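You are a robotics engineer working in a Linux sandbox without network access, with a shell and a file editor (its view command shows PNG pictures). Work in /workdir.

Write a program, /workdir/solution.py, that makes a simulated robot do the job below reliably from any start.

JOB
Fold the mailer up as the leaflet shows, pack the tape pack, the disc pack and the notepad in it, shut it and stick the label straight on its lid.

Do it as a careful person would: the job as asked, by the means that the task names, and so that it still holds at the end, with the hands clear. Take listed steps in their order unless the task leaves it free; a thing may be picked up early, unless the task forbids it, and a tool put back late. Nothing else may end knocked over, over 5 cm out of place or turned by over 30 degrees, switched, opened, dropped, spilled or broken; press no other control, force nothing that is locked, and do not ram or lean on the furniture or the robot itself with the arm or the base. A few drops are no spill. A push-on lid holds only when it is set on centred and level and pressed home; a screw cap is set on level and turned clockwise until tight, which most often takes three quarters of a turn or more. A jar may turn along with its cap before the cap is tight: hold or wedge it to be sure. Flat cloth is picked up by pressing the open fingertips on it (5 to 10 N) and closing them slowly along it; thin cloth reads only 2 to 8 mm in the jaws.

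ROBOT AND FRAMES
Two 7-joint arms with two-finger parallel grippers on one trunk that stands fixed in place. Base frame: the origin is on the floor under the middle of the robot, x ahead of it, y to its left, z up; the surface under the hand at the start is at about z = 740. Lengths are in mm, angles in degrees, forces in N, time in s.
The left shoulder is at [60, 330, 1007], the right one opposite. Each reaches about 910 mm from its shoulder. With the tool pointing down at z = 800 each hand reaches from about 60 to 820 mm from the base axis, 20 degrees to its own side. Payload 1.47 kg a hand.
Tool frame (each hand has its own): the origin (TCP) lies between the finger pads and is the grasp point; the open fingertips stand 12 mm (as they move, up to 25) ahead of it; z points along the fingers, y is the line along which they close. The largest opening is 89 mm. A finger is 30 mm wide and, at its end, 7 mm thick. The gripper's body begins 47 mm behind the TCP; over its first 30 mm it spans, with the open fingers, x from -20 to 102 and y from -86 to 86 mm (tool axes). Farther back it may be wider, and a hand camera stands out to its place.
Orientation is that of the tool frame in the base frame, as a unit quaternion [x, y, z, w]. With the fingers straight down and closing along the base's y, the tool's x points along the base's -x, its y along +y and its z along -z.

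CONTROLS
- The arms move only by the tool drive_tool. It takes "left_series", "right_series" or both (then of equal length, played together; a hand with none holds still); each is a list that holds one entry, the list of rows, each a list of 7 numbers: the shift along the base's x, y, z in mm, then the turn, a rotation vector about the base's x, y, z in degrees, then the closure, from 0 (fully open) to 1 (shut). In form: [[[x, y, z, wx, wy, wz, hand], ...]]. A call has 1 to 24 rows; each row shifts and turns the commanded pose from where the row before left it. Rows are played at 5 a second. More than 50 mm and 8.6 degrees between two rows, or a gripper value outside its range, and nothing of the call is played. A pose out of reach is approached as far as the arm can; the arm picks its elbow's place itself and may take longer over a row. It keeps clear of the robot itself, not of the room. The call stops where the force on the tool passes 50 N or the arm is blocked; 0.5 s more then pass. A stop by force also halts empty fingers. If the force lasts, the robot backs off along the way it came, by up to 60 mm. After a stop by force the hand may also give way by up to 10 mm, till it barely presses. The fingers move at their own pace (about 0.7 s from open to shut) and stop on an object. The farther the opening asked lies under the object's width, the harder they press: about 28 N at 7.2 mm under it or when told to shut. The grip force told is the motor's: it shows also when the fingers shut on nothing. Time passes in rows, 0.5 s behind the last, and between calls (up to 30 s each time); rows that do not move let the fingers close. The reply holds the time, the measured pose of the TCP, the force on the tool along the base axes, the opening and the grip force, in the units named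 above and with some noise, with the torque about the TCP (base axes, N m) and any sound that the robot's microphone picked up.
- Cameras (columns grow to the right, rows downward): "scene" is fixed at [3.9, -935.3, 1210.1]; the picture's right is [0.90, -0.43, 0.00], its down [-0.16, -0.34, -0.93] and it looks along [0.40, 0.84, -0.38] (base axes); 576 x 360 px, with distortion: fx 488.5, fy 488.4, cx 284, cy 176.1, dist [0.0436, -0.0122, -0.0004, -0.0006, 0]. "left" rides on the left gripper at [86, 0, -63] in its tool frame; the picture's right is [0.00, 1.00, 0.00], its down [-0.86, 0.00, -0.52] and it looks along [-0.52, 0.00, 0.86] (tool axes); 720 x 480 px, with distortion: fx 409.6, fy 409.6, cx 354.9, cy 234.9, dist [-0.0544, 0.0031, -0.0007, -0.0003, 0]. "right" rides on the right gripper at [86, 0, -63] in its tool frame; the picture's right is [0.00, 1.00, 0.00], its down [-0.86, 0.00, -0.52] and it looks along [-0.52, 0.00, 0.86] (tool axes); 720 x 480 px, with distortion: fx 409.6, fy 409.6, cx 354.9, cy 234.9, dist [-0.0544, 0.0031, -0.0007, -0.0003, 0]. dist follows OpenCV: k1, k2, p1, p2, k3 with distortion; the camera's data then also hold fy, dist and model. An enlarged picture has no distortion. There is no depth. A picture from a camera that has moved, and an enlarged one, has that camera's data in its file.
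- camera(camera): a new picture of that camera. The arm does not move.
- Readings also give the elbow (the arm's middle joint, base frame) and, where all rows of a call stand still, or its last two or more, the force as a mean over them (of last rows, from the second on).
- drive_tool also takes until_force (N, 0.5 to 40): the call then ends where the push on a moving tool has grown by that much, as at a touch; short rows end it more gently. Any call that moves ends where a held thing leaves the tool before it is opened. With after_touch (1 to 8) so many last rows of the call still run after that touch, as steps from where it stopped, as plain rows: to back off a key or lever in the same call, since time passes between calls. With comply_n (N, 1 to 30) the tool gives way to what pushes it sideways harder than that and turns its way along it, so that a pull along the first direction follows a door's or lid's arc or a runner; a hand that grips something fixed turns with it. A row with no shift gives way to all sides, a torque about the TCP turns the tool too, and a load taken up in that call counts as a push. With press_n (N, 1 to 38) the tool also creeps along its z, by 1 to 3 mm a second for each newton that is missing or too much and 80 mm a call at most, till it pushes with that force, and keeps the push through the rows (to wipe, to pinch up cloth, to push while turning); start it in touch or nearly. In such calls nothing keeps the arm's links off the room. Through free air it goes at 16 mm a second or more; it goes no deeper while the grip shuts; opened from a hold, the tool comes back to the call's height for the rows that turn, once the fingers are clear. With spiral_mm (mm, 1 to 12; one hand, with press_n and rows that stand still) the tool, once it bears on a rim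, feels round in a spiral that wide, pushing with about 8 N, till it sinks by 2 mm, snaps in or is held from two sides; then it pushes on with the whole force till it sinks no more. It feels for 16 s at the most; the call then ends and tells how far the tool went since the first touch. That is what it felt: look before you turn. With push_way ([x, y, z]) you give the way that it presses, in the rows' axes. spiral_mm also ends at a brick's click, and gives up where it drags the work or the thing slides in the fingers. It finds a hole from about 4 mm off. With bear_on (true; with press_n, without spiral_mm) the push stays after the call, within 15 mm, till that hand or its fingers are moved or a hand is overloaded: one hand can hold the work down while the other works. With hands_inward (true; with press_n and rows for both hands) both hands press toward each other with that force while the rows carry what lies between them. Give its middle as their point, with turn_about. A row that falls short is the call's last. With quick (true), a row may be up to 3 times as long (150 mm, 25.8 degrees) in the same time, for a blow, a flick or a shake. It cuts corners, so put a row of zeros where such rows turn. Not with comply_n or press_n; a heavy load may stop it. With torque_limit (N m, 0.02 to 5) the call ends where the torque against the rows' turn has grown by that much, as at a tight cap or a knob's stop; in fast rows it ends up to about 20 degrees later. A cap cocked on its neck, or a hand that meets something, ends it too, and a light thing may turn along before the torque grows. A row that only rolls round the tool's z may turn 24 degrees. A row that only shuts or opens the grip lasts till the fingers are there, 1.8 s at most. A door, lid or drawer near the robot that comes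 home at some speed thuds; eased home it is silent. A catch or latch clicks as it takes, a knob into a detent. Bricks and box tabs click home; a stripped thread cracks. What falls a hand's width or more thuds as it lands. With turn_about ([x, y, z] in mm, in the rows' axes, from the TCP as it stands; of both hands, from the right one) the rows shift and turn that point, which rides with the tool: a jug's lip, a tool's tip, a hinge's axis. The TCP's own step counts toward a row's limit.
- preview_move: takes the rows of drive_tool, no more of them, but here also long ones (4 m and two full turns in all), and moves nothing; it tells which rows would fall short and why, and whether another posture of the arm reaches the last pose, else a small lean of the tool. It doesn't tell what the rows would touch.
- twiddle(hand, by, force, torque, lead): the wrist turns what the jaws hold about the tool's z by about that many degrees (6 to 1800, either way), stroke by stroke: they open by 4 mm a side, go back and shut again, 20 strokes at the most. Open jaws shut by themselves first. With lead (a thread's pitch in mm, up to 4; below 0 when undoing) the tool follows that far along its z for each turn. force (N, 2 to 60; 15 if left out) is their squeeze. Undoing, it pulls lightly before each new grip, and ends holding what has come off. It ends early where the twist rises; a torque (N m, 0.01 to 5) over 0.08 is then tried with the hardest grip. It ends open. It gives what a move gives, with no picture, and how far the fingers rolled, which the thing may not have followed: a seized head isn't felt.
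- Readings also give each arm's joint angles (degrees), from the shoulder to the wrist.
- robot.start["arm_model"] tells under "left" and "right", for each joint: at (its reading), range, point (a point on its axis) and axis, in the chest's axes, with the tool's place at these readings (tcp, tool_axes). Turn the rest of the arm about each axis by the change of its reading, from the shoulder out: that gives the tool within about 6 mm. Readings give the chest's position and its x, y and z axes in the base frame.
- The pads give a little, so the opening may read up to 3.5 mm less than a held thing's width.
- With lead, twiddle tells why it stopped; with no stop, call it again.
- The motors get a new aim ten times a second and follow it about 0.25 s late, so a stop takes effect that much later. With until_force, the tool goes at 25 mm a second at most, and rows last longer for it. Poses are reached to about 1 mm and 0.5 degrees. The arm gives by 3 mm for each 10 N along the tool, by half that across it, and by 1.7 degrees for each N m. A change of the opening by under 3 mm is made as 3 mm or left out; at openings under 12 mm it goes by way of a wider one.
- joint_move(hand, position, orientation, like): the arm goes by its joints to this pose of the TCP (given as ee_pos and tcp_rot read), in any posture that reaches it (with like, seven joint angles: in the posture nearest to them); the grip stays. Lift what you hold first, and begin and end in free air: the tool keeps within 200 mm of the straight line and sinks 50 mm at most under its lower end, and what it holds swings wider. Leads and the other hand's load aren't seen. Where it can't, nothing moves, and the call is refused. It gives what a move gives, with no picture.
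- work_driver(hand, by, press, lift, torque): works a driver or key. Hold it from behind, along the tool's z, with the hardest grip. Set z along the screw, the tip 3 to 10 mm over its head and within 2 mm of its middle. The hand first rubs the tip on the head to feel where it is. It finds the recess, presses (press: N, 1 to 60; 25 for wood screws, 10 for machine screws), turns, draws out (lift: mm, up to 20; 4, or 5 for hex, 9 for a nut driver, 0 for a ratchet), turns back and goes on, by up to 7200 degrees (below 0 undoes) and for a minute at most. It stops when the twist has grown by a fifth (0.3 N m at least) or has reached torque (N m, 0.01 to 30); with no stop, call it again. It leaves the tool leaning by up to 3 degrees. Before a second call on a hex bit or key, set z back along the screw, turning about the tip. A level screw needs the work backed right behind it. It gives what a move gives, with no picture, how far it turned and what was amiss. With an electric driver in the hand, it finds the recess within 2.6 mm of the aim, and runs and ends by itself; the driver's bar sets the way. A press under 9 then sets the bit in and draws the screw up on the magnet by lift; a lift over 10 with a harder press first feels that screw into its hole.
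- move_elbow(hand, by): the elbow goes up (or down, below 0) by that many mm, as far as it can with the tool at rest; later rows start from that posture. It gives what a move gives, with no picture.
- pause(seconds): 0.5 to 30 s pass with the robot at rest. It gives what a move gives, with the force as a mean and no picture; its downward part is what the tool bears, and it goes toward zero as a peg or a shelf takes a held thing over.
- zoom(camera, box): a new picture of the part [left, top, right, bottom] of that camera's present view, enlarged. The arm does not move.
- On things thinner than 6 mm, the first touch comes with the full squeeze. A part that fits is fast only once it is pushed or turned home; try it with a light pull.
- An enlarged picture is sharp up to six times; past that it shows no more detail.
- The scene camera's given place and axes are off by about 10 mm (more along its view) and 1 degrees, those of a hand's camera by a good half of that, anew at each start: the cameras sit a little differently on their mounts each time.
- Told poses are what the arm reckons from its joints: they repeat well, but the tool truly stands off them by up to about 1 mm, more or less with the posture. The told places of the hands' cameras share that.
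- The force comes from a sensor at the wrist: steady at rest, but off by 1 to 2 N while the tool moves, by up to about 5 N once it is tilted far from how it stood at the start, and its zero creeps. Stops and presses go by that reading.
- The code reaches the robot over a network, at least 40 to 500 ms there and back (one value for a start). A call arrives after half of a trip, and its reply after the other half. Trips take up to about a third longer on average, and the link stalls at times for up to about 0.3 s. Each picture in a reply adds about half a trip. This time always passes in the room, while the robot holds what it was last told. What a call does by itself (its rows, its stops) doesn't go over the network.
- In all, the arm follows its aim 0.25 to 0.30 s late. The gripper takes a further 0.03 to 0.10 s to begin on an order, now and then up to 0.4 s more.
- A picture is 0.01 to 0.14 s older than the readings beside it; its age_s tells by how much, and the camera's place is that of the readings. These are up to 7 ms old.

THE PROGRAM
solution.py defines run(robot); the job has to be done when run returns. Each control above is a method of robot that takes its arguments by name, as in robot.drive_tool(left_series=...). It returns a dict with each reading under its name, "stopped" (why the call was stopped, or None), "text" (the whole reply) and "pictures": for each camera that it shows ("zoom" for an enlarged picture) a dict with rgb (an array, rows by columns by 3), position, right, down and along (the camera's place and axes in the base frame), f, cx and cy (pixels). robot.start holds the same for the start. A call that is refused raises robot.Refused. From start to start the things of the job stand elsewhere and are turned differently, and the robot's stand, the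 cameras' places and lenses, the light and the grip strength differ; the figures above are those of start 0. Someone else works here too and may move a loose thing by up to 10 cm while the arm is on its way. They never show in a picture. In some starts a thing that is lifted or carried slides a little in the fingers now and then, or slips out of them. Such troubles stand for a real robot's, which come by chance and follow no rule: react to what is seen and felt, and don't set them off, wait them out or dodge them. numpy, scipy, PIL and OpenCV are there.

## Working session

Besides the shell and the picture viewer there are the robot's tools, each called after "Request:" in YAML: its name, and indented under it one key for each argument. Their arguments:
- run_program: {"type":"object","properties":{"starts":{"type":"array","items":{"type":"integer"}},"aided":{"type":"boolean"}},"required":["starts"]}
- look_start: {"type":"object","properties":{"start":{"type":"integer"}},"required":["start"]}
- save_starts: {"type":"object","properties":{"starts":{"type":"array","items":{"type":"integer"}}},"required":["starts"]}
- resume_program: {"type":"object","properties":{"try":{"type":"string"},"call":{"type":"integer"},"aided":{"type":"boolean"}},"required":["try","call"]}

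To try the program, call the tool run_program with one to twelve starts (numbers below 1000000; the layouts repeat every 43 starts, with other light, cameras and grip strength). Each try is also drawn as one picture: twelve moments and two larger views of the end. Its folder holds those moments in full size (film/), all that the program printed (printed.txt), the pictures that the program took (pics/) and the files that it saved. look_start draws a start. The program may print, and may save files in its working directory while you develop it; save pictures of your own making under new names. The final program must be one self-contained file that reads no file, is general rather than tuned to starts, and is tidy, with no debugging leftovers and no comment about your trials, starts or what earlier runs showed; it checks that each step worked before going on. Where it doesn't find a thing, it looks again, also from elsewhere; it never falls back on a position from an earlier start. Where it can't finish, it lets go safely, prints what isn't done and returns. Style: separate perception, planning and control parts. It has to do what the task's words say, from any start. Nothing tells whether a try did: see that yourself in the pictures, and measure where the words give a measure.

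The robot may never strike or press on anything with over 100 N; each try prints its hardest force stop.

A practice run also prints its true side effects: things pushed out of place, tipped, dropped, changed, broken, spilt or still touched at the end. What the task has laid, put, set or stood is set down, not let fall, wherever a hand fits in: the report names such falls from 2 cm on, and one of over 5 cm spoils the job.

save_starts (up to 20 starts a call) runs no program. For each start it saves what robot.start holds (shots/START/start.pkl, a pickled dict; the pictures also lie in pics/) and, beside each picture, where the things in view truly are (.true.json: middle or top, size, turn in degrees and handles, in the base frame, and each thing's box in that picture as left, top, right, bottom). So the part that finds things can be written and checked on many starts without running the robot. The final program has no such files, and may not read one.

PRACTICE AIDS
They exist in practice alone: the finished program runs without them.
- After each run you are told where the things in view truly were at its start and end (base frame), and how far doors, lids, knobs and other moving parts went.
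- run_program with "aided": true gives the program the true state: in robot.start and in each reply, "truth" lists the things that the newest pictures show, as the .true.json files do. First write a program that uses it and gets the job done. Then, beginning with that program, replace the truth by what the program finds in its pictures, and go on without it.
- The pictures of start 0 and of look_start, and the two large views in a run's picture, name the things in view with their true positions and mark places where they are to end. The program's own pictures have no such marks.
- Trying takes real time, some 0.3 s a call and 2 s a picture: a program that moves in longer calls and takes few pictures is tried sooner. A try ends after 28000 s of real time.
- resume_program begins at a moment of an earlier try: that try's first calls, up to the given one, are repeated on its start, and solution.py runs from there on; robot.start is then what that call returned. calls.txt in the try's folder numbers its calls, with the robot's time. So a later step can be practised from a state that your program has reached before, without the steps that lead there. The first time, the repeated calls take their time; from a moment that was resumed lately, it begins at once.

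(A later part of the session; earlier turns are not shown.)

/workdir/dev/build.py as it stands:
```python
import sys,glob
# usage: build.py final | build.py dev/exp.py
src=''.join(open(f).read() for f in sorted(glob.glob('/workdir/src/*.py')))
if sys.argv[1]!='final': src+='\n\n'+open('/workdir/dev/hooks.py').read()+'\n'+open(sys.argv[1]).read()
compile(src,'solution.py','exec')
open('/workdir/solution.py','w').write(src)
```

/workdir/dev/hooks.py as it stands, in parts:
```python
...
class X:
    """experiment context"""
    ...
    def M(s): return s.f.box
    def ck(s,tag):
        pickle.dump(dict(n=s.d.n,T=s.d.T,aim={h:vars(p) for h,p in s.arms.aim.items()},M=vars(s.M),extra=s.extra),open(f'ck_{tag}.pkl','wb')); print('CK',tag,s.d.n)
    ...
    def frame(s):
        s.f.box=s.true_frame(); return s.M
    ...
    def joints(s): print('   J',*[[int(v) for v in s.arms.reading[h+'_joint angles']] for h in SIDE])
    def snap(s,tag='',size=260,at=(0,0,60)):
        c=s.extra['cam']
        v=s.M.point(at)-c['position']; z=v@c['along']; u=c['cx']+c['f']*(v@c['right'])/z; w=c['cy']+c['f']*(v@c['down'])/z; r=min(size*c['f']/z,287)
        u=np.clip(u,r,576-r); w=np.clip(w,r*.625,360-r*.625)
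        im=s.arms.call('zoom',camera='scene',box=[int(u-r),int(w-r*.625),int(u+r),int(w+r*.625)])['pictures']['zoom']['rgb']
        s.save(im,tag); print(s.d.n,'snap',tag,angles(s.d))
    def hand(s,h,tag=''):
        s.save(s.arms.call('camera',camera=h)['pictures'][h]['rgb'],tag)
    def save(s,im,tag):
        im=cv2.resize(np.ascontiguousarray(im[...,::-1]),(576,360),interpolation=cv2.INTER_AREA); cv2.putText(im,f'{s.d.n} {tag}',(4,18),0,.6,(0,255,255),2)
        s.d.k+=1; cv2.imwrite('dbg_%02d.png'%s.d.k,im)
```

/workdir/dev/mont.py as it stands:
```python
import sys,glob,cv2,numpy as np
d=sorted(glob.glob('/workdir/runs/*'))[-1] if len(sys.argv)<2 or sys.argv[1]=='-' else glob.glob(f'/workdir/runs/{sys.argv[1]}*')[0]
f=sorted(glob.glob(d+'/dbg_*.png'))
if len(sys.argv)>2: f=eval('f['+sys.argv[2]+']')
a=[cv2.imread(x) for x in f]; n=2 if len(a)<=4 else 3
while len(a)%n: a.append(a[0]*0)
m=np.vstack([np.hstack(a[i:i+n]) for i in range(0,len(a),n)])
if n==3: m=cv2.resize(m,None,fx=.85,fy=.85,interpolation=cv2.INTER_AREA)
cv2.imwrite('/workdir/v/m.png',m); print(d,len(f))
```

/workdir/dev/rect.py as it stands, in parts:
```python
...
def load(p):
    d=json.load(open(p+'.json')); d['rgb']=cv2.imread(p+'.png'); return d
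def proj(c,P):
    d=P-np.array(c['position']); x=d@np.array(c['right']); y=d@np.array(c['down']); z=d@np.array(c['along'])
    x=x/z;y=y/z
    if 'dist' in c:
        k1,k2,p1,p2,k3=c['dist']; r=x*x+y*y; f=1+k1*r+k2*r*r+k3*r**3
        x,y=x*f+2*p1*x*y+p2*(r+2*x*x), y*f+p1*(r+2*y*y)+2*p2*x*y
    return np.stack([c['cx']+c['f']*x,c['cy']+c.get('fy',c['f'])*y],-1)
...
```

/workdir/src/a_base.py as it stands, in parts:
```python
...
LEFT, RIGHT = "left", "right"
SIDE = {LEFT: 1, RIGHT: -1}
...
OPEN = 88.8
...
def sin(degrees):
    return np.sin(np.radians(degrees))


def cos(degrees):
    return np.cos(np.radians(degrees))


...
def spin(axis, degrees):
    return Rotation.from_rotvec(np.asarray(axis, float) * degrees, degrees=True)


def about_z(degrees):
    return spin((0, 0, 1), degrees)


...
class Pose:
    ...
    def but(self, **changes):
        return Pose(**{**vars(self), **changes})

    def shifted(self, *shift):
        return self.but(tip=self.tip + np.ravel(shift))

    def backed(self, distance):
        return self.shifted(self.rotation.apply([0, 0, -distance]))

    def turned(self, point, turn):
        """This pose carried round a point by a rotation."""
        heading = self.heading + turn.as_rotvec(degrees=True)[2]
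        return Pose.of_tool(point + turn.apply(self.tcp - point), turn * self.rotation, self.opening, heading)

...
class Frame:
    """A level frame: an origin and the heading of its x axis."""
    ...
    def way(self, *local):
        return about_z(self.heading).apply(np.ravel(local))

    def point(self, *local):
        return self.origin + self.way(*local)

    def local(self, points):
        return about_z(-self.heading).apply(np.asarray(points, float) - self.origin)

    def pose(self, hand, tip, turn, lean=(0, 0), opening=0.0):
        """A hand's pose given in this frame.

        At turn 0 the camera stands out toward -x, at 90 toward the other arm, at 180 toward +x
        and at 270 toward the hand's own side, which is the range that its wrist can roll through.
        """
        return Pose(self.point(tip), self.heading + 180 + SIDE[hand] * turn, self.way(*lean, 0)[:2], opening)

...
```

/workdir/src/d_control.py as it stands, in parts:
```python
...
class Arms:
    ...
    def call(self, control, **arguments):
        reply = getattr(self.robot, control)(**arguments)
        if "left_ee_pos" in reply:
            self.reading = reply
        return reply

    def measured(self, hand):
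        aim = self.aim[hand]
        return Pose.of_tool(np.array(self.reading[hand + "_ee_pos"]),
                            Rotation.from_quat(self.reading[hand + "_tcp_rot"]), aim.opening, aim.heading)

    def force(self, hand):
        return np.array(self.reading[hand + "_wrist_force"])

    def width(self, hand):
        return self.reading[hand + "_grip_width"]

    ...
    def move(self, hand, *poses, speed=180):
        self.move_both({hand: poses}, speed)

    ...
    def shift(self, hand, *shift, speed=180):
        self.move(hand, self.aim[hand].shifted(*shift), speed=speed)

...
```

Request:
resume_program:
  try: "runs/041_start5"
  call: 236
  aided: true

```text
start 5: the program ran to its end; ended at 513 s after 14 calls; force stops 0; side effects: none; picture: runs/043_start5/film.png
truly, at the start (base frame, mm): mailer middle [486.0, -121.0, 741.0], turned -93.0 degrees; tape pack middle [420.0, 291.0, 756.0], turned -91.0 degrees; mailer inside top [490.0, -121.0, 743.0], turned -93.0 degrees; disc pack middle [520.0, 284.0, 756.0], turned -98.0 degrees; notepad middle [620.0, 277.0, 756.0], turned -89.0 degrees; label middle [393.0, -451.0, 815.0], turned -116.0 degrees; mailer right front ear middle [382.0, -243.0, 741.0], turned to -0.0 degrees (shut 90.0, open 0.0); mailer front wall middle [388.0, -115.0, 741.0], turned to 0.0 degrees (shut 90.0, open 0.0); mailer right outer wall middle [477.0, -261.0, 741.0], turned to 0.0 degrees (shut 90.0, open 0.0); mailer right wall top middle [475.0, -300.0, 741.0], turned to 0.0 degrees (shut 90.0, open 0.0); mailer right inner wall middle [473.0, -340.0, 741.0], turned to 0.0 degrees (shut 90.0, open 0.0); mailer right back ear middle [575.0, -254.0, 741.0], turned to 0.0 degrees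 (shut 90.0, open 0.0); mailer back wall middle [584.0, -127.0, 741.0], turned to -0.0 degrees (shut 90.0, open 0.0); mailer left front ear middle [397.0, 12.0, 741.0], turned to -0.0 degrees (shut 90.0, open 0.0); goods board middle [520.0, 284.0, 744.0], turned -94.0 degrees; mailer left inner wall middle [498.0, 98.0, 741.0], turned to 0.0 degrees (shut 90.0, open 0.0)
truly, at the end (base frame, mm): mailer middle [455.0, -62.0, 741.0], turned -91.0 degrees; label middle [376.0, -444.0, 815.0], turned -117.0 degrees; mailer right wall top middle [453.0, -162.0, 814.0], turned to 91.4 degrees (shut 90.0, open 0.0); mailer right outer wall middle [453.0, -165.0, 778.0], turned to 89.6 degrees (shut 90.0, open 0.0); mailer right lid wing middle [455.0, -154.0, 785.0], turned to 89.2 degrees (shut 90.0, open 0.0); label feeder middle [409.0, -461.0, 777.0], turned -117.0 degrees; mailer lid middle [455.0, -62.0, 812.0], turned to 91.5 degrees (shut 90.0, open 0.0); mailer front wall middle [393.0, -61.0, 778.0], turned to 89.3 degrees (shut 90.0, open 0.0); mailer tuck flap middle [396.0, -61.0, 777.0], turned to 88.1 degrees (shut 90.0, open 0.0); mailer back wall middle [516.0, -63.0, 778.0], turned to 90.7 degrees (shut 90.0, open 0.0); mailer left wall top middle [456.0, 39.0, 814.0], turned to 91.1 degrees (shut 90.0, open 0.0); goods board middle [520.0, 284.0, 744.0], turned -94.0 degrees; mailer left outer wall middle [456.0, 42.0, 778.0], turned to 89.6 degrees (shut 90.0, open 0.0); mailer left inner wall middle [456.0, 35.0, 778.0], turned to 88.3 degrees (shut 90.0, open 0.0)
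truly, parts that move: mailer right front ear turns from 90 (shut) to 0 (open) degrees: -0 at the start, -0 to -0 on the way, -0 at the end; mailer front wall turns from 90 (shut) to 0 (open) degrees: 0 at the start, 0 to 89.3 on the way, 89.3 at the end; mailer right outer wall turns from 90 (shut) to 0 (open) degrees: 0 at the start, 0 to 89.6 on the way, 89.6 at the end; mailer right wall top turns from 90 (shut) to 0 (open) degrees: 0 at the start, 0 to 91.4 on the way, 91.4 at the end; mailer right inner wall turns from 90 (shut) to 0 (open) degrees: 0 at the start, 0 to 88.1 on the way, 88.1 at the end; mailer right back ear turns from 90 (shut) to 0 (open) degrees: 0 at the start, 0 to 0 on the way, 0 at the end; mailer back wall turns from 90 (shut) to 0 (open) degrees: -0 at the start, -0 to 90.7 on the way, 90.7 at the end; mailer left front ear turns from 90 (shut) to 0 (open) degrees: -0 at the start, -0 to 89.5 on the way, 89.5 at the end
237 run R(-87,223,145)F(0,1,1)w20 B=91 F=89 lBE?90 lFE=90 lIW=88 lLW=89 lOW=90 lWT=91 Lid=92 rBE?90 rFE?90 rIW=88 rLW=89 rOW=90 rWT=91 T=88 M(-115,377,-74) 25 t0
238 run R(-75,-14,-1)F(-2,7,2)w20  
   J [46, -26, -27, 132, -12, 71, -95] [17, -58, -123, 163, 22, 45, -52]
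239 run R(-45,0,0)F(-2,7,2)w20  
240 snap in B?91 F=89 lBE?90 lFE?90 lIW=88 lLW=89 lOW=90 lWT=91 Lid=92 rBE?90 rFE?90 rIW=88 rLW=89 rOW=90 rWT=91 T=88
241 run R(-46,1,3)F(-1,5,10)w1  
CK grip 241
242 run R(-43,-1,16)F(2,8,-11)w5  
   label [ 1.3 -0.5  9. ] 0.0 1 [ 0. 18.]
243 run R(-37,-3,37)F(1,7,-12)w6  
   label [ 6.2 -1.4 24. ] 0.0 10 [ 8. 39.]
244 run R(-28,-1,59)F(0,7,-12)w3  
   label [13.4  2.1 35. ] -1.0 16 [11. 59.]
   >> 245 stopped in row 3 (right hand): the held thing left the tool; the commanded pose is now the measured one
245 run R(-24,1,73)F(-2,7,2)w0  
246 run R(-21,0,80)F(-2,6,2)w0  
   label [-18.3  -1.2   0. ] -1.0 0 [-1.  1.]
247 run R(-21,0,100)F(-2,7,2)w0  
   label [-18.3  -1.2   0. ] -1.0 0 [-1.  1.]
248 snap up B=91 F=89 lBE?90 lFE?90 lIW=88 lLW=89 lOW=90 lWT=91 Lid=92 rBE?90 rFE?90 rIW=88 rLW=89 rOW=90 rWT=91 T=88
   >> 249 right hand out of reach, approached as far as the arm can: row 11 (row 11: the arm would meet the robot's body; short by 19.0 mm and 1.0 degrees)
249 run R(-48,-171,101)F(1,6,2)w0  M(0,20,-73) 0 t0
   J [46, -26, -27, 132, -12, 71, -95] [36, -84, -129, 181, -52, 4, 17]
   label [ -72.3 -363.3    1. ] -26.0 0 [0. 2.]
250 snap hover B=91 F=89 lBE?90 lFE?90 lIW=88 lLW=89 lOW=90 lWT=91 Lid=92 rBE?90 rFE?90 rIW=88 rLW=89 rOW=90 rWT=91 T=88
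CK hover 250
```

```bash
cd /workdir; python3 dev/mont.py
```

```text
/workdir/runs/043_start5 3
```

View /workdir/v/m.png

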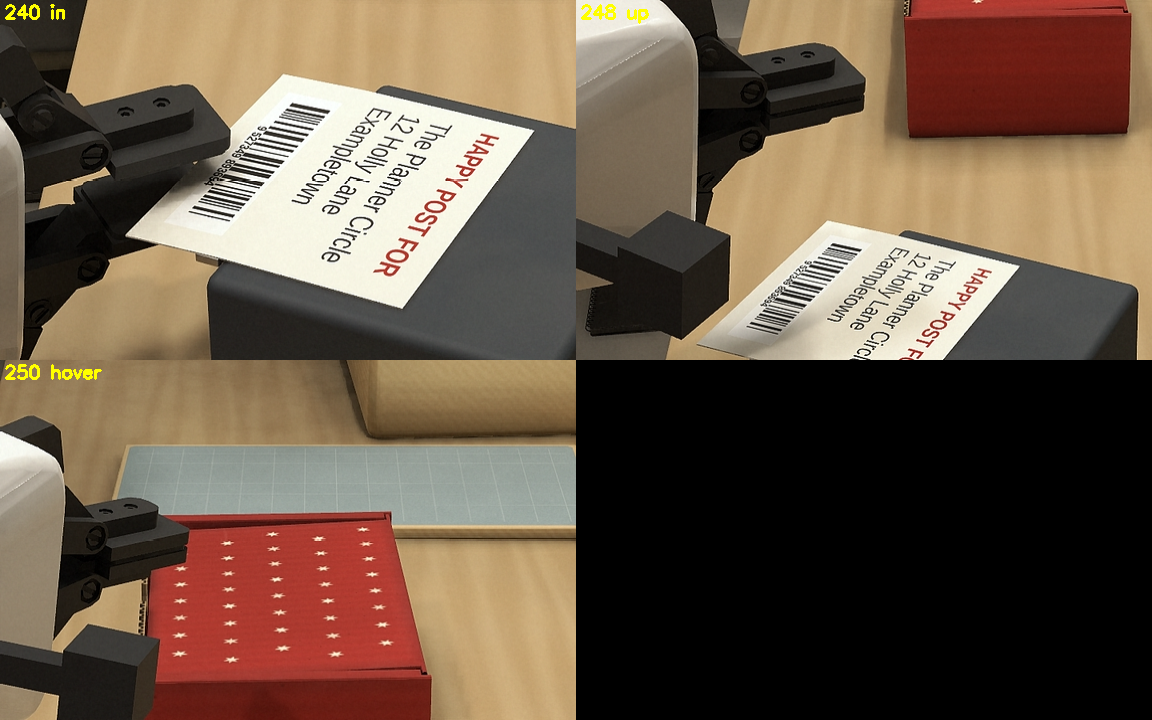

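```bash
cd /workdir; ls runs/042_start5/pics | tail -14; cat > dev/t1.py <<'E'
import sys,glob; sys.path.insert(0,'dev')
from rect import *
fs=sorted(glob.glob('runs/042_start5/pics/*zoom.png'))[-5:]
o=np.array([393,-451,815.]);a=np.radians(-26); ex=np.array([np.cos(a),np.sin(a),0]);ey=np.array([-np.sin(a),np.cos(a),0])
k=4; X,Y=np.meshgrid(np.arange(-70,70,1/k),np.arange(75,-75,-1/k)); P=o+X[...,None]*ex+Y[...,None]*ey; out=[]
for f in (fs[0],fs[-1]):
    c=load(f[:-4]); uv=proj(c,P).astype(np.float32); im=cv2.remap(c['rgb'],uv[...,0],uv[...,1],cv2.INTER_CUBIC)
    im=(255*(im/255.)**.6).astype(np.uint8)
    for v in range(-60,61,10): cv2.line(im,((v+70)*k,0),((v+70)*k,25),(255,0,0),1); cv2.line(im,((v+70)*k,560),((v+70)*k,600),(255,0,0),1); cv2.putText(im,str(v),((v+70)*k-10,40),0,.4,(255,0,0))
    out.append(im)
cv2.imwrite('v/a.png',np.hstack(out))
E
python3 dev/t1.py
```

```text
291_zoom.json
291_zoom.png
294_right.json
294_right.png
296_zoom.json
296_zoom.png
299_zoom.json
299_zoom.png
301_zoom.json
301_zoom.png
303_zoom.json
303_zoom.png
305_zoom.json
305_zoom.png
```

View /workdir/v/a.png

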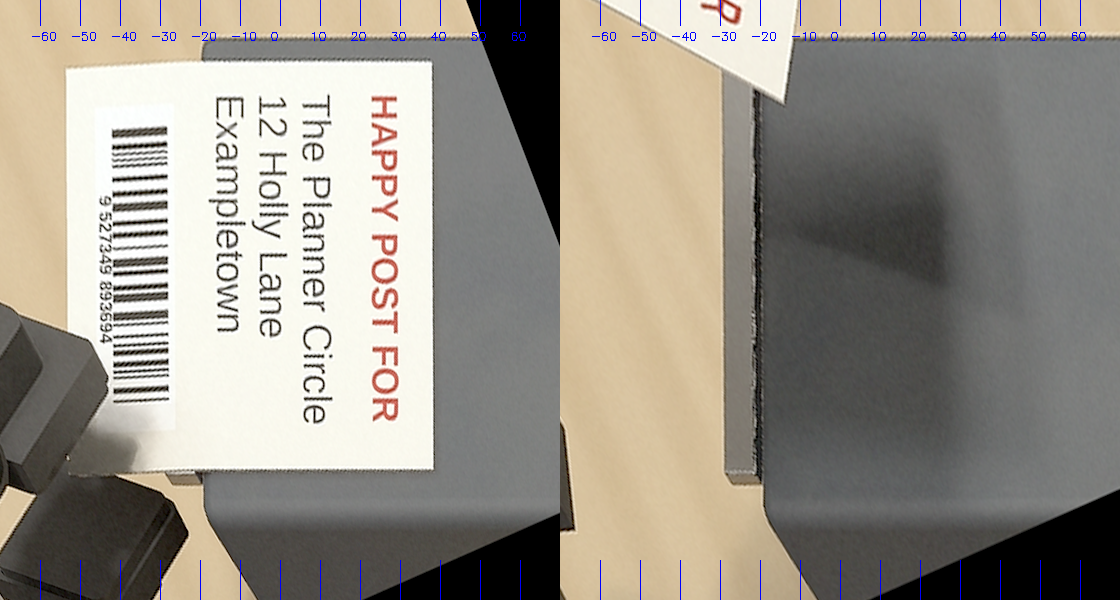

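```bash
cd /workdir; cat > dev/exp.py <<'E'
def grip(F,psi,tilt,tip,w):
    p=F.pose(RIGHT,tip,270-psi,np.array([-cos(psi),-sin(psi)])*90,w)
    return p.turned(p.tip,spin(F.way(0,1,0),tilt))
def run(robot):
    x=X(robot,('041','shut')); a=x.arms; M=x.frame()
    t=x.d.T['label']; L=Frame(t['centre'],t['yaw']+90); x.f.box=L
    def lab(F): 
        t=x.d.T['label']; print('   label',F.local(t['centre']),t['yaw']+90-F.heading,t['tilt'],np.array(t['foot_top_z'])-F.origin[2])
    a.move(RIGHT,M.pose(RIGHT,(-40,-150,220),180,opening=20))
    g=grip(L,55,3,(-45,0,3),18)
    out=g.shifted(L.way(-30,-15,0))
    a.move(RIGHT,out.but(lean=(0,0)).shifted(0,0,120),out.shifted(0,0,60),out); x.joints()
    a.move(RIGHT,g,speed=40); x.ck('in')
    a.move(RIGHT,*[g.but(opening=0)]*3,speed=40); x.ck('grip'); x.snap('in',at=(-20,0,0),size=90)
    g=g.but(opening=0)
    for z in (3,8,15,30,50,70,90):
        a.move(RIGHT,g.shifted(L.way(min(z,70)**2/200,0,z)),speed=20); lab(L)
        if z in (15,50): x.snap('up',at=(-20,0,20),size=90)
        if a.force(RIGHT)[2]<-5: break
    x.snap('up',at=(-20,0,60),size=110); x.ck('up')
E
python3 dev/build.py dev/exp.py
```

```text
(no output)
```

Request:
resume_program:
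  try: "runs/041_start5"
  call: 236
  aided: true

```text
start 5: the program ran to its end; ended at 504 s after 8 calls; force stops 0; side effects: parcel label is still touched; picture: runs/044_start5/film.png
truly, at the start (base frame, mm): mailer middle [486.0, -121.0, 741.0], turned -93.0 degrees; tape pack middle [420.0, 291.0, 756.0], turned -91.0 degrees; mailer inside top [490.0, -121.0, 743.0], turned -93.0 degrees; disc pack middle [520.0, 284.0, 756.0], turned -98.0 degrees; notepad middle [620.0, 277.0, 756.0], turned -89.0 degrees; label middle [393.0, -451.0, 815.0], turned -116.0 degrees; mailer right front ear middle [382.0, -243.0, 741.0], turned to -0.0 degrees (shut 90.0, open 0.0); mailer front wall middle [388.0, -115.0, 741.0], turned to 0.0 degrees (shut 90.0, open 0.0); mailer right outer wall middle [477.0, -261.0, 741.0], turned to 0.0 degrees (shut 90.0, open 0.0); mailer right wall top middle [475.0, -300.0, 741.0], turned to 0.0 degrees (shut 90.0, open 0.0); mailer right inner wall middle [473.0, -340.0, 741.0], turned to 0.0 degrees (shut 90.0, open 0.0); mailer right back ear middle [575.0, -254.0, 741.0], turned to 0.0 degrees (shut 90.0, open 0.0); mailer back wall middle [584.0, -127.0, 741.0], turned to -0.0 degrees (shut 90.0, open 0.0); mailer left front ear middle [397.0, 12.0, 741.0], turned to -0.0 degrees (shut 90.0, open 0.0); goods board middle [520.0, 284.0, 744.0], turned -94.0 degrees; mailer left inner wall middle [498.0, 98.0, 741.0], turned to 0.0 degrees (shut 90.0, open 0.0)
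truly, at the end (base frame, mm): mailer middle [455.0, -62.0, 741.0], turned -91.0 degrees; label middle [394.0, -451.0, 820.0], turned -116.0 degrees; label feeder middle [426.0, -468.0, 778.0], turned -116.0 degrees; mailer left wall top middle [456.0, 39.0, 814.0], turned to 91.1 degrees (shut 90.0, open 0.0); goods board middle [520.0, 284.0, 744.0], turned -94.0 degrees; mailer right wall top middle [453.0, -162.0, 814.0], turned to 91.4 degrees (shut 90.0, open 0.0); mailer right outer wall middle [453.0, -165.0, 778.0], turned to 89.6 degrees (shut 90.0, open 0.0); mailer left inner wall middle [456.0, 35.0, 778.0], turned to 88.3 degrees (shut 90.0, open 0.0); mailer right lid wing middle [455.0, -154.0, 785.0], turned to 89.2 degrees (shut 90.0, open 0.0); mailer lid middle [455.0, -62.0, 812.0], turned to 91.5 degrees (shut 90.0, open 0.0); mailer front wall middle [393.0, -61.0, 778.0], turned to 89.3 degrees (shut 90.0, open 0.0); mailer back wall middle [516.0, -63.0, 778.0], turned to 90.7 degrees (shut 90.0, open 0.0)
truly, parts that move: mailer right front ear turns from 90 (shut) to 0 (open) degrees: -0 at the start, -0 to -0 on the way, -0 at the end; mailer front wall turns from 90 (shut) to 0 (open) degrees: 0 at the start, 0 to 89.3 on the way, 89.3 at the end; mailer right outer wall turns from 90 (shut) to 0 (open) degrees: 0 at the start, 0 to 89.6 on the way, 89.6 at the end; mailer right wall top turns from 90 (shut) to 0 (open) degrees: 0 at the start, 0 to 91.4 on the way, 91.4 at the end; mailer right inner wall turns from 90 (shut) to 0 (open) degrees: 0 at the start, 0 to 88.1 on the way, 88.1 at the end; mailer right back ear turns from 90 (shut) to 0 (open) degrees: 0 at the start, 0 to 0 on the way, 0 at the end; mailer back wall turns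 from 90 (shut) to 0 (open) degrees: -0 at the start, -0 to 90.7 on the way, 90.7 at the end; mailer left front ear turns from 90 (shut) to 0 (open) degrees: -0 at the start, -0 to 89.5 on the way, 89.5 at the end
237 run R(-87,223,145)F(0,1,1)w20 B=91 F=89 lBE?90 lFE=90 lIW=88 lLW=89 lOW=90 lWT=91 Lid=92 rBE?90 rFE?90 rIW=88 rLW=89 rOW=90 rWT=91 T=88 M(-115,377,-74) 25 t0
238 run R(-74,-14,3)F(-2,7,3)w20  
   J [46, -26, -27, 132, -12, 71, -95] [17, -60, -124, 162, 21, 45, -54]
239 run R(-45,0,3)F(-2,7,2)w20  
CK in 239
240 run R(-45,0,3)F(-6,6,2)w0  
CK grip 240
241 snap in B?91 F=89 lBE?90 lFE?90 lIW=88 lLW=89 lOW=90 lWT=91 Lid=92 rBE?90 rFE?90 rIW=88 rLW=89 rOW=90 rWT=91 T=88
242 run R(-45,0,3)F(-5,8,-4)w1  
   label [0. 0. 1.] 0.0 0 [-1.  4.]
243 run R(-44,0,9)F(-2,7,-8)w3  
   label [0.9 0.4 5. ] 0.0 1 [ 1. 10.]
244 snap up B=91 F=89 lBE?90 lFE?90 lIW=88 lLW=89 lOW=90 lWT=91 Lid=92 rBE?90 rFE?90 rIW=88 rLW=89 rOW=90 rWT=91 T=88
CK up 244
```

```bash
cd /workdir; python3 dev/mont.py
```

```text
/workdir/runs/044_start5 2
```

View /workdir/v/m.png

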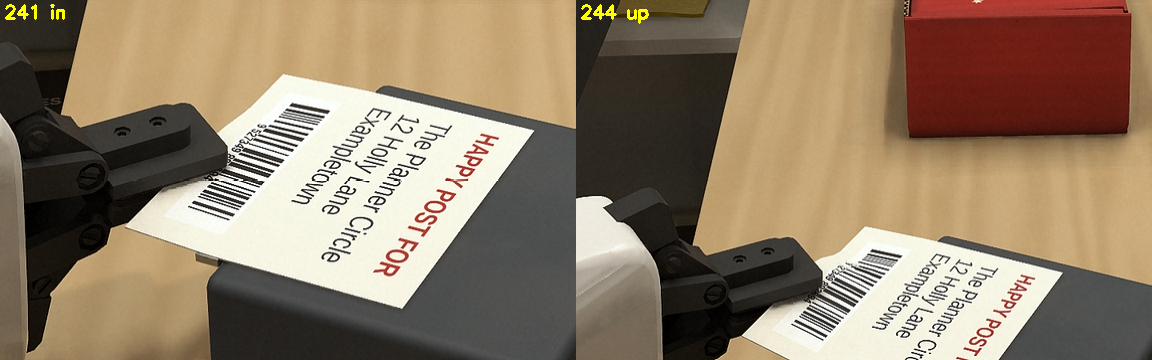

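```bash
cd /workdir; cat > dev/exp.py <<'E'
def grip(F,psi,tilt,tip,w):
    p=F.pose(RIGHT,tip,270-psi,np.array([-cos(psi),-sin(psi)])*90,w)
    return p.turned(p.tip,spin(F.way(0,1,0),tilt))
def run(robot):
    x=X(robot,('044','in')); a=x.arms; L=x.M; x.auto=False
    F0=a.force(RIGHT)
    def lab(tag): 
        t=x.d.T['label']; f=about_z(-L.heading).apply(a.force(RIGHT)-F0)
        print(tag,'tip',L.local(a.measured(RIGHT).tip),'F',f,'w',a.width(RIGHT),'label',L.local(t['centre']),t['tilt'],np.array(t['foot_top_z'])-815); return np.linalg.norm(f)
    for name,psi,tip,way in (('deep',55,(-39,0,2),(0,0,1)),('pull',55,(-39,0,2),(-1,0,0)),('side',80,(-45,-15,2),(0,0,1)),('corner',70,(-45,-35,2),(0,0,1))):
        g=grip(L,psi,2,tip,18); a.move(RIGHT,g,speed=40); g=g.but(opening=0); a.move(RIGHT,g,g,g); lab(name)
        for d in (1.5,3,4.5,6,8,11,15):
            a.move(RIGHT,g.shifted(L.way(way)*d),speed=20)
            if lab('  %.1f'%d)>7: break
        else:
            x.snap(name,at=(-20,0,0),size=90); break
        a.move(RIGHT,g,g.but(opening=18),speed=20); lab('  open')
E
python3 dev/build.py dev/exp.py
```

```text
(no output)
```

Request:
resume_program:
  try: "runs/044_start5"
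  call: 239
  aided: true

```text
start 5: the program ran to its end; ended at 526 s after 25 calls; force stops 0; side effects: parcel label is still touched; picture: runs/045_start5/film.png
truly, at the start (base frame, mm): mailer middle [486.0, -121.0, 741.0], turned -93.0 degrees; tape pack middle [420.0, 291.0, 756.0], turned -91.0 degrees; mailer inside top [490.0, -121.0, 743.0], turned -93.0 degrees; disc pack middle [520.0, 284.0, 756.0], turned -98.0 degrees; notepad middle [620.0, 277.0, 756.0], turned -89.0 degrees; label middle [393.0, -451.0, 815.0], turned -116.0 degrees; mailer right front ear middle [382.0, -243.0, 741.0], turned to -0.0 degrees (shut 90.0, open 0.0); mailer front wall middle [388.0, -115.0, 741.0], turned to 0.0 degrees (shut 90.0, open 0.0); mailer right outer wall middle [477.0, -261.0, 741.0], turned to 0.0 degrees (shut 90.0, open 0.0); mailer right wall top middle [475.0, -300.0, 741.0], turned to 0.0 degrees (shut 90.0, open 0.0); mailer right inner wall middle [473.0, -340.0, 741.0], turned to 0.0 degrees (shut 90.0, open 0.0); mailer right back ear middle [575.0, -254.0, 741.0], turned to 0.0 degrees (shut 90.0, open 0.0); mailer back wall middle [584.0, -127.0, 741.0], turned to -0.0 degrees (shut 90.0, open 0.0); mailer left front ear middle [397.0, 12.0, 741.0], turned to -0.0 degrees (shut 90.0, open 0.0); goods board middle [520.0, 284.0, 744.0], turned -94.0 degrees; mailer left inner wall middle [498.0, 98.0, 741.0], turned to 0.0 degrees (shut 90.0, open 0.0)
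truly, at the end (base frame, mm): label middle [393.0, -451.0, 825.0], turned -116.0 degrees; label feeder middle [426.0, -467.0, 777.0], turned -116.0 degrees; mailer left wall top middle [456.0, 39.0, 814.0], turned to 91.1 degrees (shut 90.0, open 0.0); goods board middle [520.0, 284.0, 744.0], turned -94.0 degrees; mailer left inner wall middle [456.0, 35.0, 778.0], turned to 88.3 degrees (shut 90.0, open 0.0); mailer right wall top middle [453.0, -162.0, 814.0], turned to 91.4 degrees (shut 90.0, open 0.0); mailer right outer wall middle [453.0, -165.0, 778.0], turned to 89.6 degrees (shut 90.0, open 0.0); mailer lid middle [455.0, -62.0, 812.0], turned to 91.5 degrees (shut 90.0, open 0.0); mailer front wall middle [393.0, -61.0, 778.0], turned to 89.3 degrees (shut 90.0, open 0.0)
truly, parts that move: mailer right front ear turns from 90 (shut) to 0 (open) degrees: -0 at the start, -0 to -0 on the way, -0 at the end; mailer front wall turns from 90 (shut) to 0 (open) degrees: 0 at the start, 0 to 89.3 on the way, 89.3 at the end; mailer right outer wall turns from 90 (shut) to 0 (open) degrees: 0 at the start, 0 to 89.6 on the way, 89.6 at the end; mailer right wall top turns from 90 (shut) to 0 (open) degrees: 0 at the start, 0 to 91.4 on the way, 91.4 at the end; mailer right inner wall turns from 90 (shut) to 0 (open) degrees: 0 at the start, 0 to 88.1 on the way, 88.1 at the end; mailer right back ear turns from 90 (shut) to 0 (open) degrees: 0 at the start, 0 to 0 on the way, 0 at the end; mailer back wall turns from 90 (shut) to 0 (open) degrees: -0 at the start, -0 to -0 on the way, -0 at the end; mailer left front ear turns from 90 (shut) to 0 (open) degrees: -0 at the start, -0 to -0 on the way, -0 at the end
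deep tip [-39.3  -0.2   1.7] F [-2.9 -0.4  0.3] w 0.4 label [0. 0. 1.] 0 [-1.  2.]
  1.5 tip [-39.4  -0.1   1.8] F [-2.8  0.9 -3.1] w 0.4 label [0. 0. 1.] 0 [-1.  2.]
  3.0 tip [-39.4  -0.1   2. ] F [-3.   2.2 -6.2] w 0.4 label [0. 0. 1.] 0 [-1.  3.]
  open tip [-39.    0.3   1.8] F [0.4 0.1 0.4] w 18.0 label [0. 0. 0.] 0 [-1.  1.]
pull tip [-39.5  -0.2   1.7] F [-2.3 -0.1  0.7] w 0.4 label [0. 0. 1.] 0 [-1.  2.]
  1.5 tip [-39.5  -0.1   1.7] F [ 1.4 -1.2  0.6] w 0.4 label [0. 0. 1.] 0 [-1.  2.]
  3.0 tip [-39.5  -0.3   1.7] F [ 9.  -0.3  0.7] w 0.4 label [0. 0. 1.] 0 [-1.  2.]
  open tip [-38.9   0.5   2.5] F [-0.  -0.1  0.3] w 18.0 label [0. 0. 0.] 0 [-1.  1.]
side tip [-44.1 -15.    1.8] F [ 0.7 -2.6  1. ] w 0.4 label [0. 0. 1.] 0 [-1.  2.]
  1.5 tip [-44.1 -15.    2. ] F [ 1.8 -1.8 -3.7] w 0.4 label [0. 0. 1.] 0 [-1.  3.]
  3.0 tip [-44.4 -14.9   2.5] F [ 2.2 -1.5 -8.7] w 0.8 label [0. 0. 1.] 0 [-1.  3.]
  open tip [-44.9 -14.    2.7] F [ 1.  -0.5  0.9] w 18.0 label [0. 0. 0.] 0 [-1.  1.]
corner tip [-45.2 -34.8   1.9] F [-2.2 -1.3  0.7] w 0.4 label [0. 0. 1.] 0 [-1.  2.]
  1.5 tip [-45.2 -34.7   2.5] F [-2.4 -0.1 -2.2] w 0.4 label [0. 0. 1.] 0 [-1.  3.]
  3.0 tip [-45.  -34.9   3. ] F [-2.  -0.1 -3.4] w 0.8 label [0. 0. 1.] 0 [-1.  4.]
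  4.5 tip [-45.  -34.8   4. ] F [-1.9  0.7 -6.3] w 0.8 label [0. 0. 2.] 0 [-1.  5.]
  6.0 tip [-45.  -34.4   8.5] F [-1.5 -1.   0.5] w 0.4 label [0. 0. 4.] 9 [0. 9.]
  8.0 tip [-45.2 -34.    9.8] F [0.4 1.2 0.3] w 0.4 label [0. 0. 5.] 13 [ 0. 10.]
  11.0 tip [-44.8 -32.9  13. ] F [ 0.4  2.  -0.2] w 0.4 label [-0.4  0.9  7. ] 18 [ 0. 13.]
  15.0 tip [-44.1 -34.7  17.4] F [0.8 0.  0.5] w 0.4 label [ 0.  0. 10.] 12 [ 0. 21.]
264 snap corner B?91 F=89 lBE?90 lFE?90 lIW=88 lLW=89 lOW=90 lWT=91 Lid=92 rBE?90 rFE?90 rIW=88 rLW=89 rOW=90 rWT=91 T=88
```

```bash
cd /workdir
cat > dev/exp.py <<'E'
def grip(F,w,psi=80,tilt=10,tip=(-44,-34,2)):
    return F.pose(RIGHT,tip,270-psi,np.array([-cos(psi),-sin(psi)])*(90-tilt),w)
def run(robot):
    x=X(robot,('041','shut')); a=x.arms; M=x.frame()
    t=x.d.T['label']; L=Frame(t['centre'],t['yaw']+90); x.f.box=L; x.auto=False
    def lab(F,tag=''): 
        t=x.d.T['label']; print(tag,'tip',F.local(a.measured(RIGHT).tip),a.force(RIGHT),a.width(RIGHT),'label',F.local(t['centre']),t['yaw']+90-F.heading,t['tilt'],np.array(t['foot_top_z'])-F.origin[2])
    a.move(RIGHT,M.pose(RIGHT,(-40,-150,220),180,opening=20))
    g=grip(L,18); out=g.backed(35)
    a.move(RIGHT,out.but(lean=(0,0)).shifted(0,0,120),out.shifted(0,0,60),out); x.joints()
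    a.move(RIGHT,g,speed=40); g=g.but(opening=0); a.move(RIGHT,g,g,g); lab(L,'grip')
    for z in (4,8,20,40,60,80,100):
        d=min(z,65)**2/220
        a.move(RIGHT,g.shifted(L.way(d*.8,d*.55,z)),speed=30); lab(L)
    G=Frame(M.point(0,-20,74),M.heading); x.f.box=G
    h=grip(G,0)
    a.move(RIGHT,h.shifted(G.way(15,10,100)),speed=100); a.shift(RIGHT,0,0,-25,speed=50); x.joints(); lab(G,'hover'); x.snap('hover',at=(0,0,40),size=130)
    for tip,turn,lean in (((0,130,200),90,(0,0)),((130,60,150),90,(0,20))):
        a.move(LEFT,G.pose(LEFT,tip,turn,lean,OPEN)); x.hand(LEFT,'L')
    x.ck('hover')
E
python3 dev/build.py dev/exp.py
```

```text
(no output)
```

Request:
resume_program:
  try: "runs/041_start5"
  call: 236
  aided: true

```text
start 5: the program ran to its end; ended at 519 s after 18 calls; force stops 0; side effects: parcel label is still touched; picture: runs/046_start5/film.png
truly, at the start (base frame, mm): mailer middle [486.0, -121.0, 741.0], turned -93.0 degrees; tape pack middle [420.0, 291.0, 756.0], turned -91.0 degrees; mailer inside top [490.0, -121.0, 743.0], turned -93.0 degrees; disc pack middle [520.0, 284.0, 756.0], turned -98.0 degrees; notepad middle [620.0, 277.0, 756.0], turned -89.0 degrees; label middle [393.0, -451.0, 815.0], turned -116.0 degrees; mailer right front ear middle [382.0, -243.0, 741.0], turned to -0.0 degrees (shut 90.0, open 0.0); mailer front wall middle [388.0, -115.0, 741.0], turned to 0.0 degrees (shut 90.0, open 0.0); mailer right outer wall middle [477.0, -261.0, 741.0], turned to 0.0 degrees (shut 90.0, open 0.0); mailer right wall top middle [475.0, -300.0, 741.0], turned to 0.0 degrees (shut 90.0, open 0.0); mailer right inner wall middle [473.0, -340.0, 741.0], turned to 0.0 degrees (shut 90.0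, open 0.0); mailer right back ear middle [575.0, -254.0, 741.0], turned to 0.0 degrees (shut 90.0, open 0.0); mailer back wall middle [584.0, -127.0, 741.0], turned to -0.0 degrees (shut 90.0, open 0.0); mailer left front ear middle [397.0, 12.0, 741.0], turned to -0.0 degrees (shut 90.0, open 0.0); goods board middle [520.0, 284.0, 744.0], turned -94.0 degrees; mailer left inner wall middle [498.0, 98.0, 741.0], turned to 0.0 degrees (shut 90.0, open 0.0)
truly, at the end (base frame, mm): label middle [466.0, -76.0, 863.0], turned -89.0 degrees; mailer right wall top middle [453.0, -162.0, 814.0], turned to 91.4 degrees (shut 90.0, open 0.0); mailer lid middle [455.0, -62.0, 812.0], turned to 91.5 degrees (shut 90.0, open 0.0); mailer right lid wing middle [455.0, -154.0, 785.0], turned to 89.2 degrees (shut 90.0, open 0.0); mailer right inner wall middle [453.0, -158.0, 778.0], turned to 88.1 degrees (shut 90.0, open 0.0); mailer right outer wall middle [453.0, -165.0, 778.0], turned to 89.6 degrees (shut 90.0, open 0.0); mailer front wall middle [393.0, -61.0, 778.0], turned to 89.3 degrees (shut 90.0, open 0.0); mailer tuck flap middle [396.0, -61.0, 777.0], turned to 88.1 degrees (shut 90.0, open 0.0); mailer back wall middle [516.0, -63.0, 778.0], turned to 90.7 degrees (shut 90.0, open 0.0); mailer left wall top middle [456.0, 39.0, 814.0], turned to 91.1 degrees (shut 90.0, open 0.0); mailer left lid wing middle [458.0, 31.0, 785.0], turned to 89.2 degrees (shut 90.0, open 0.0); mailer left inner wall middle [456.0, 35.0, 778.0], turned to 88.3 degrees (shut 90.0, open 0.0); mailer left outer wall middle [456.0, 42.0, 778.0], turned to 89.6 degrees (shut 90.0, open 0.0); label feeder middle [425.0, -467.0, 777.0], turned -116.0 degrees; goods board middle [520.0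, 284.0, 744.0], turned -94.0 degrees; mailer leaflet middle [987.0, -4.0, 873.0], turned -89.0 degrees
truly, parts that move: mailer right front ear turns from 90 (shut) to 0 (open) degrees: -0 at the start, -0 to -0 on the way, -0 at the end; mailer front wall turns from 90 (shut) to 0 (open) degrees: 0 at the start, 0 to 89.3 on the way, 89.3 at the end; mailer right outer wall turns from 90 (shut) to 0 (open) degrees: 0 at the start, 0 to 89.6 on the way, 89.6 at the end; mailer right wall top turns from 90 (shut) to 0 (open) degrees: 0 at the start, 0 to 91.4 on the way, 91.4 at the end; mailer right inner wall turns from 90 (shut) to 0 (open) degrees: 0 at the start, 0 to 88.1 on the way, 88.1 at the end; mailer right back ear turns from 90 (shut) to 0 (open) degrees: 0 at the start, 0 to 0 on the way, 0 at the end; mailer back wall turns from 90 (shut) to 0 (open) degrees: -0 at the start, -0 to 90.7 on the way, 90.7 at the end; mailer left front ear turns from 90 (shut) to 0 (open) degrees: -0 at the start, -0 to 89.5 on the way, 89.5 at the end
   J [46, -26, -27, 132, -12, 71, -95] [-29, 40, -46, 130, 62, 113, -87]
grip tip [-43.7 -33.8   3.5] [-1.3  7.   7.8] 0.8 label [0. 0. 2.] 0.0 0 [-1.  6.]
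 tip [-44.1 -33.8   4.6] [-0.4  6.2  1.1] 0.4 label [0. 0. 3.] 0.0 0 [-1.  8.]
 tip [-43.5 -34.    6.9] [ 0.5  6.8 -6.6] 1.2 label [0. 0. 5.] 0.0 0 [-1. 10.]
 tip [-40.9 -32.7  20.7] [ 4.5  5.  -9.4] 5.2 label [ 1.8  0.9 14. ] 0.0 2 [ 2. 26.]
 tip [-37.  -30.3  41.7] [1.5 5.7 2.5] 0.0 label [ 6.7  2.2 22. ] 2.0 24 [ 0. 44.]
 tip [-30.  -25.2  61.4] [1.6 5.5 2.4] 0.0 label [ 9.   4.4 32. ] 5.0 34 [ 1. 64.]
 tip [-28.3 -23.4  81. ] [1.4 5.3 2.3] 0.0 label [11.2  6.6 53. ] 5.0 33 [22. 83.]
 tip [-27.9 -23.7 101.4] [1.9 5.6 2.7] 0.0 label [11.2  6.6 74. ] 4.0 32 [ 43. 104.]
   J [46, -26, -27, 132, -12, 71, -95] [19, 7, -24, 150, 93, 81, -66]
hover tip [-28.2 -24.8  76.2] [1.9 4.  3. ] 0.0 label [12.3  5.2 48. ] 3.0 33 [17. 79.]
250 snap hover B=91 F=89 lBE?90 lFE?90 lIW=88 lLW=89 lOW=90 lWT=91 Lid=92 rBE?90 rFE?90 rIW=88 rLW=89 rOW=90 rWT=91 T=88
CK hover 254
```

```bash
cd /workdir; python3 dev/mont.py
```

```text
/workdir/runs/046_start5 3
```

View /workdir/v/m.png

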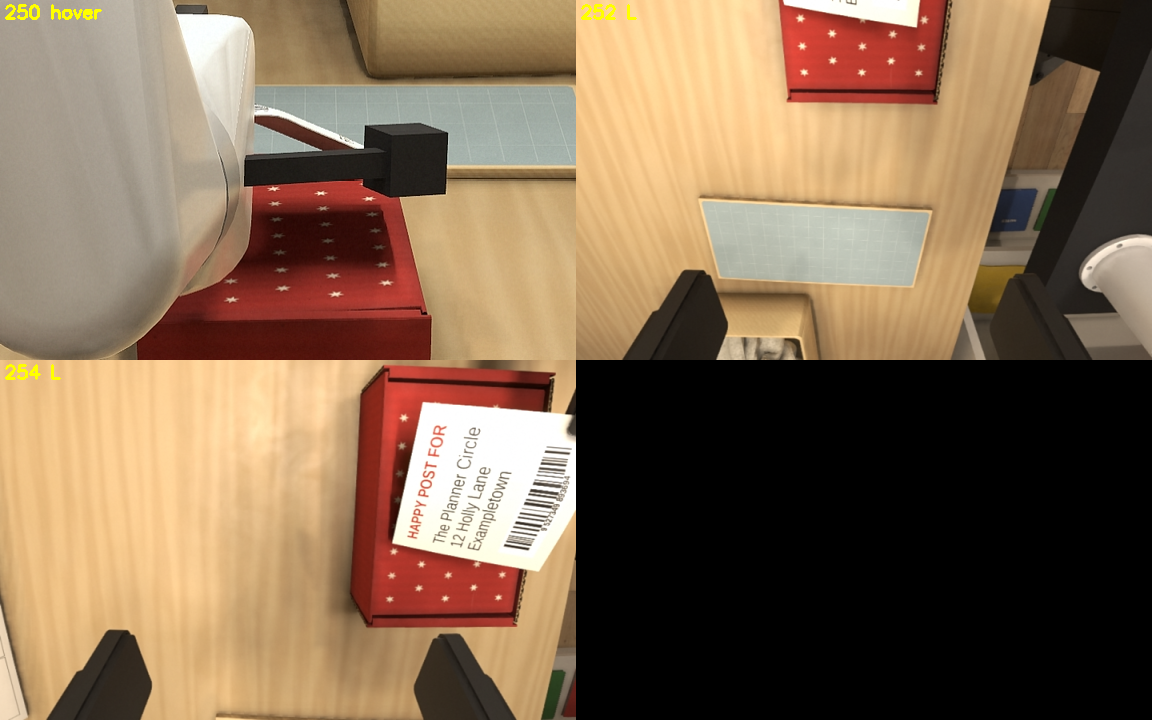

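```bash
cd /workdir; cat > dev/exp.py <<'E'
def run(robot):
    x=X(robot,('043','grip')); a=x.arms; L=x.M; x.auto=False
    for h in SIDE: a.aim[h]=a.measured(h)
    x.snap('held',at=(-10,0,20),size=70); x.hand(RIGHT,'R')
    im=a.call('zoom',camera=RIGHT,box=[260,120,500,280])['pictures']['zoom']['rgb']; x.save(im,'Rz')
    im=a.call('zoom',camera=RIGHT,box=[200,200,500,400])['pictures']['zoom']['rgb']; x.save(im,'Rz')
    print(x.d.T['label'],x.d.T['label feeder'],a.force(RIGHT))
E
python3 dev/build.py dev/exp.py
```

```text
(no output)
```

Request:
resume_program:
  try: "runs/043_start5"
  call: 243
  aided: true

```text
start 5: the program ran to its end; ended at 505 s after 4 calls; force stops 0; side effects: none; picture: runs/047_start5/film.png
truly, at the start (base frame, mm): mailer middle [486.0, -121.0, 741.0], turned -93.0 degrees; tape pack middle [420.0, 291.0, 756.0], turned -91.0 degrees; mailer inside top [490.0, -121.0, 743.0], turned -93.0 degrees; disc pack middle [520.0, 284.0, 756.0], turned -98.0 degrees; notepad middle [620.0, 277.0, 756.0], turned -89.0 degrees; label middle [393.0, -451.0, 815.0], turned -116.0 degrees; mailer right front ear middle [382.0, -243.0, 741.0], turned to -0.0 degrees (shut 90.0, open 0.0); mailer front wall middle [388.0, -115.0, 741.0], turned to 0.0 degrees (shut 90.0, open 0.0); mailer right outer wall middle [477.0, -261.0, 741.0], turned to 0.0 degrees (shut 90.0, open 0.0); mailer right wall top middle [475.0, -300.0, 741.0], turned to 0.0 degrees (shut 90.0, open 0.0); mailer right inner wall middle [473.0, -340.0, 741.0], turned to 0.0 degrees (shut 90.0, open 0.0); mailer right back ear middle [575.0, -254.0, 741.0], turned to 0.0 degrees (shut 90.0, open 0.0); mailer back wall middle [584.0,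 -127.0, 741.0], turned to -0.0 degrees (shut 90.0, open 0.0); mailer left front ear middle [397.0, 12.0, 741.0], turned to -0.0 degrees (shut 90.0, open 0.0); goods board middle [520.0, 284.0, 744.0], turned -94.0 degrees; mailer left inner wall middle [498.0, 98.0, 741.0], turned to 0.0 degrees (shut 90.0, open 0.0)
truly, at the end (base frame, mm): mailer middle [455.0, -62.0, 741.0], turned -91.0 degrees; label middle [398.0, -455.0, 839.0], turned -116.0 degrees; label feeder middle [423.0, -468.0, 787.0], turned -116.0 degrees; mailer left wall top middle [456.0, 39.0, 814.0], turned to 91.1 degrees (shut 90.0, open 0.0); goods board middle [520.0, 284.0, 744.0], turned -94.0 degrees; mailer left outer wall middle [456.0, 42.0, 778.0], turned to 89.6 degrees (shut 90.0, open 0.0); mailer right front ear middle [419.0, -161.0, 777.0], turned to 89.5 degrees (shut 90.0, open 0.0); mailer left inner wall middle [456.0, 35.0, 778.0], turned to 88.3 degrees (shut 90.0, open 0.0); mailer right wall top middle [453.0, -162.0, 814.0], turned to 91.4 degrees (shut 90.0, open 0.0); mailer right outer wall middle [453.0, -165.0, 778.0], turned to 89.6 degrees (shut 90.0, open 0.0); mailer lid middle [455.0, -62.0, 812.0], turned to 91.5 degrees (shut 90.0, open 0.0); mailer front wall middle [393.0, -61.0, 778.0], turned to 89.3 degrees (shut 90.0, open 0.0)
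truly, parts that move: mailer right front ear turns from 90 (shut) to 0 (open) degrees: -0 at the start, -0 to 89.5 on the way, 89.5 at the end; mailer front wall turns from 90 (shut) to 0 (open) degrees: 0 at the start, 0 to 89.3 on the way, 89.3 at the end; mailer right outer wall turns from 90 (shut) to 0 (open) degrees: 0 at the start, 0 to 89.6 on the way, 89.6 at the end; mailer right wall top turns from 90 (shut) to 0 (open) degrees: 0 at the start, 0 to 91.4 on the way, 91.4 at the end; mailer right inner wall turns from 90 (shut) to 0 (open) degrees: 0 at the start, 0 to 88.1 on the way, 88.1 at the end; mailer right back ear turns from 90 (shut) to 0 (open) degrees: 0 at the start, 0 to 0 on the way, 0 at the end; mailer back wall turns from 90 (shut) to 0 (open) degrees: -0 at the start, -0 to -0 on the way, -0 at the end; mailer left front ear turns from 90 (shut) to 0 (open) degrees: -0 at the start, -0 to -0 on the way, -0 at the end
242 snap held B?91 F=89 lBE?90 lFE?90 lIW=88 lLW=89 lOW=90 lWT=91 Lid=92 rBE?90 rFE?90 rIW=88 rLW=89 rOW=90 rWT=91 T=88
{'name': 'label', 'centre': [398.0, -455.0, 839.0], 'size': [100.0, 92.0, 0.0], 'yaw': -116.0, 'tilt': 10, 'foot_top_z': [823.0, 855.0]} {'name': 'label feeder', 'centre': [423.0, -468.0, 787.0], 'size': [120.0, 118.0, 75.0], 'yaw': -116.0, 'tilt': 10, 'foot_top_z': [740.0, 835.0]} [  4.3   5.7 -11.8]
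```

```bash
cd /workdir; python3 dev/mont.py
```

```text
/workdir/runs/047_start5 4
```

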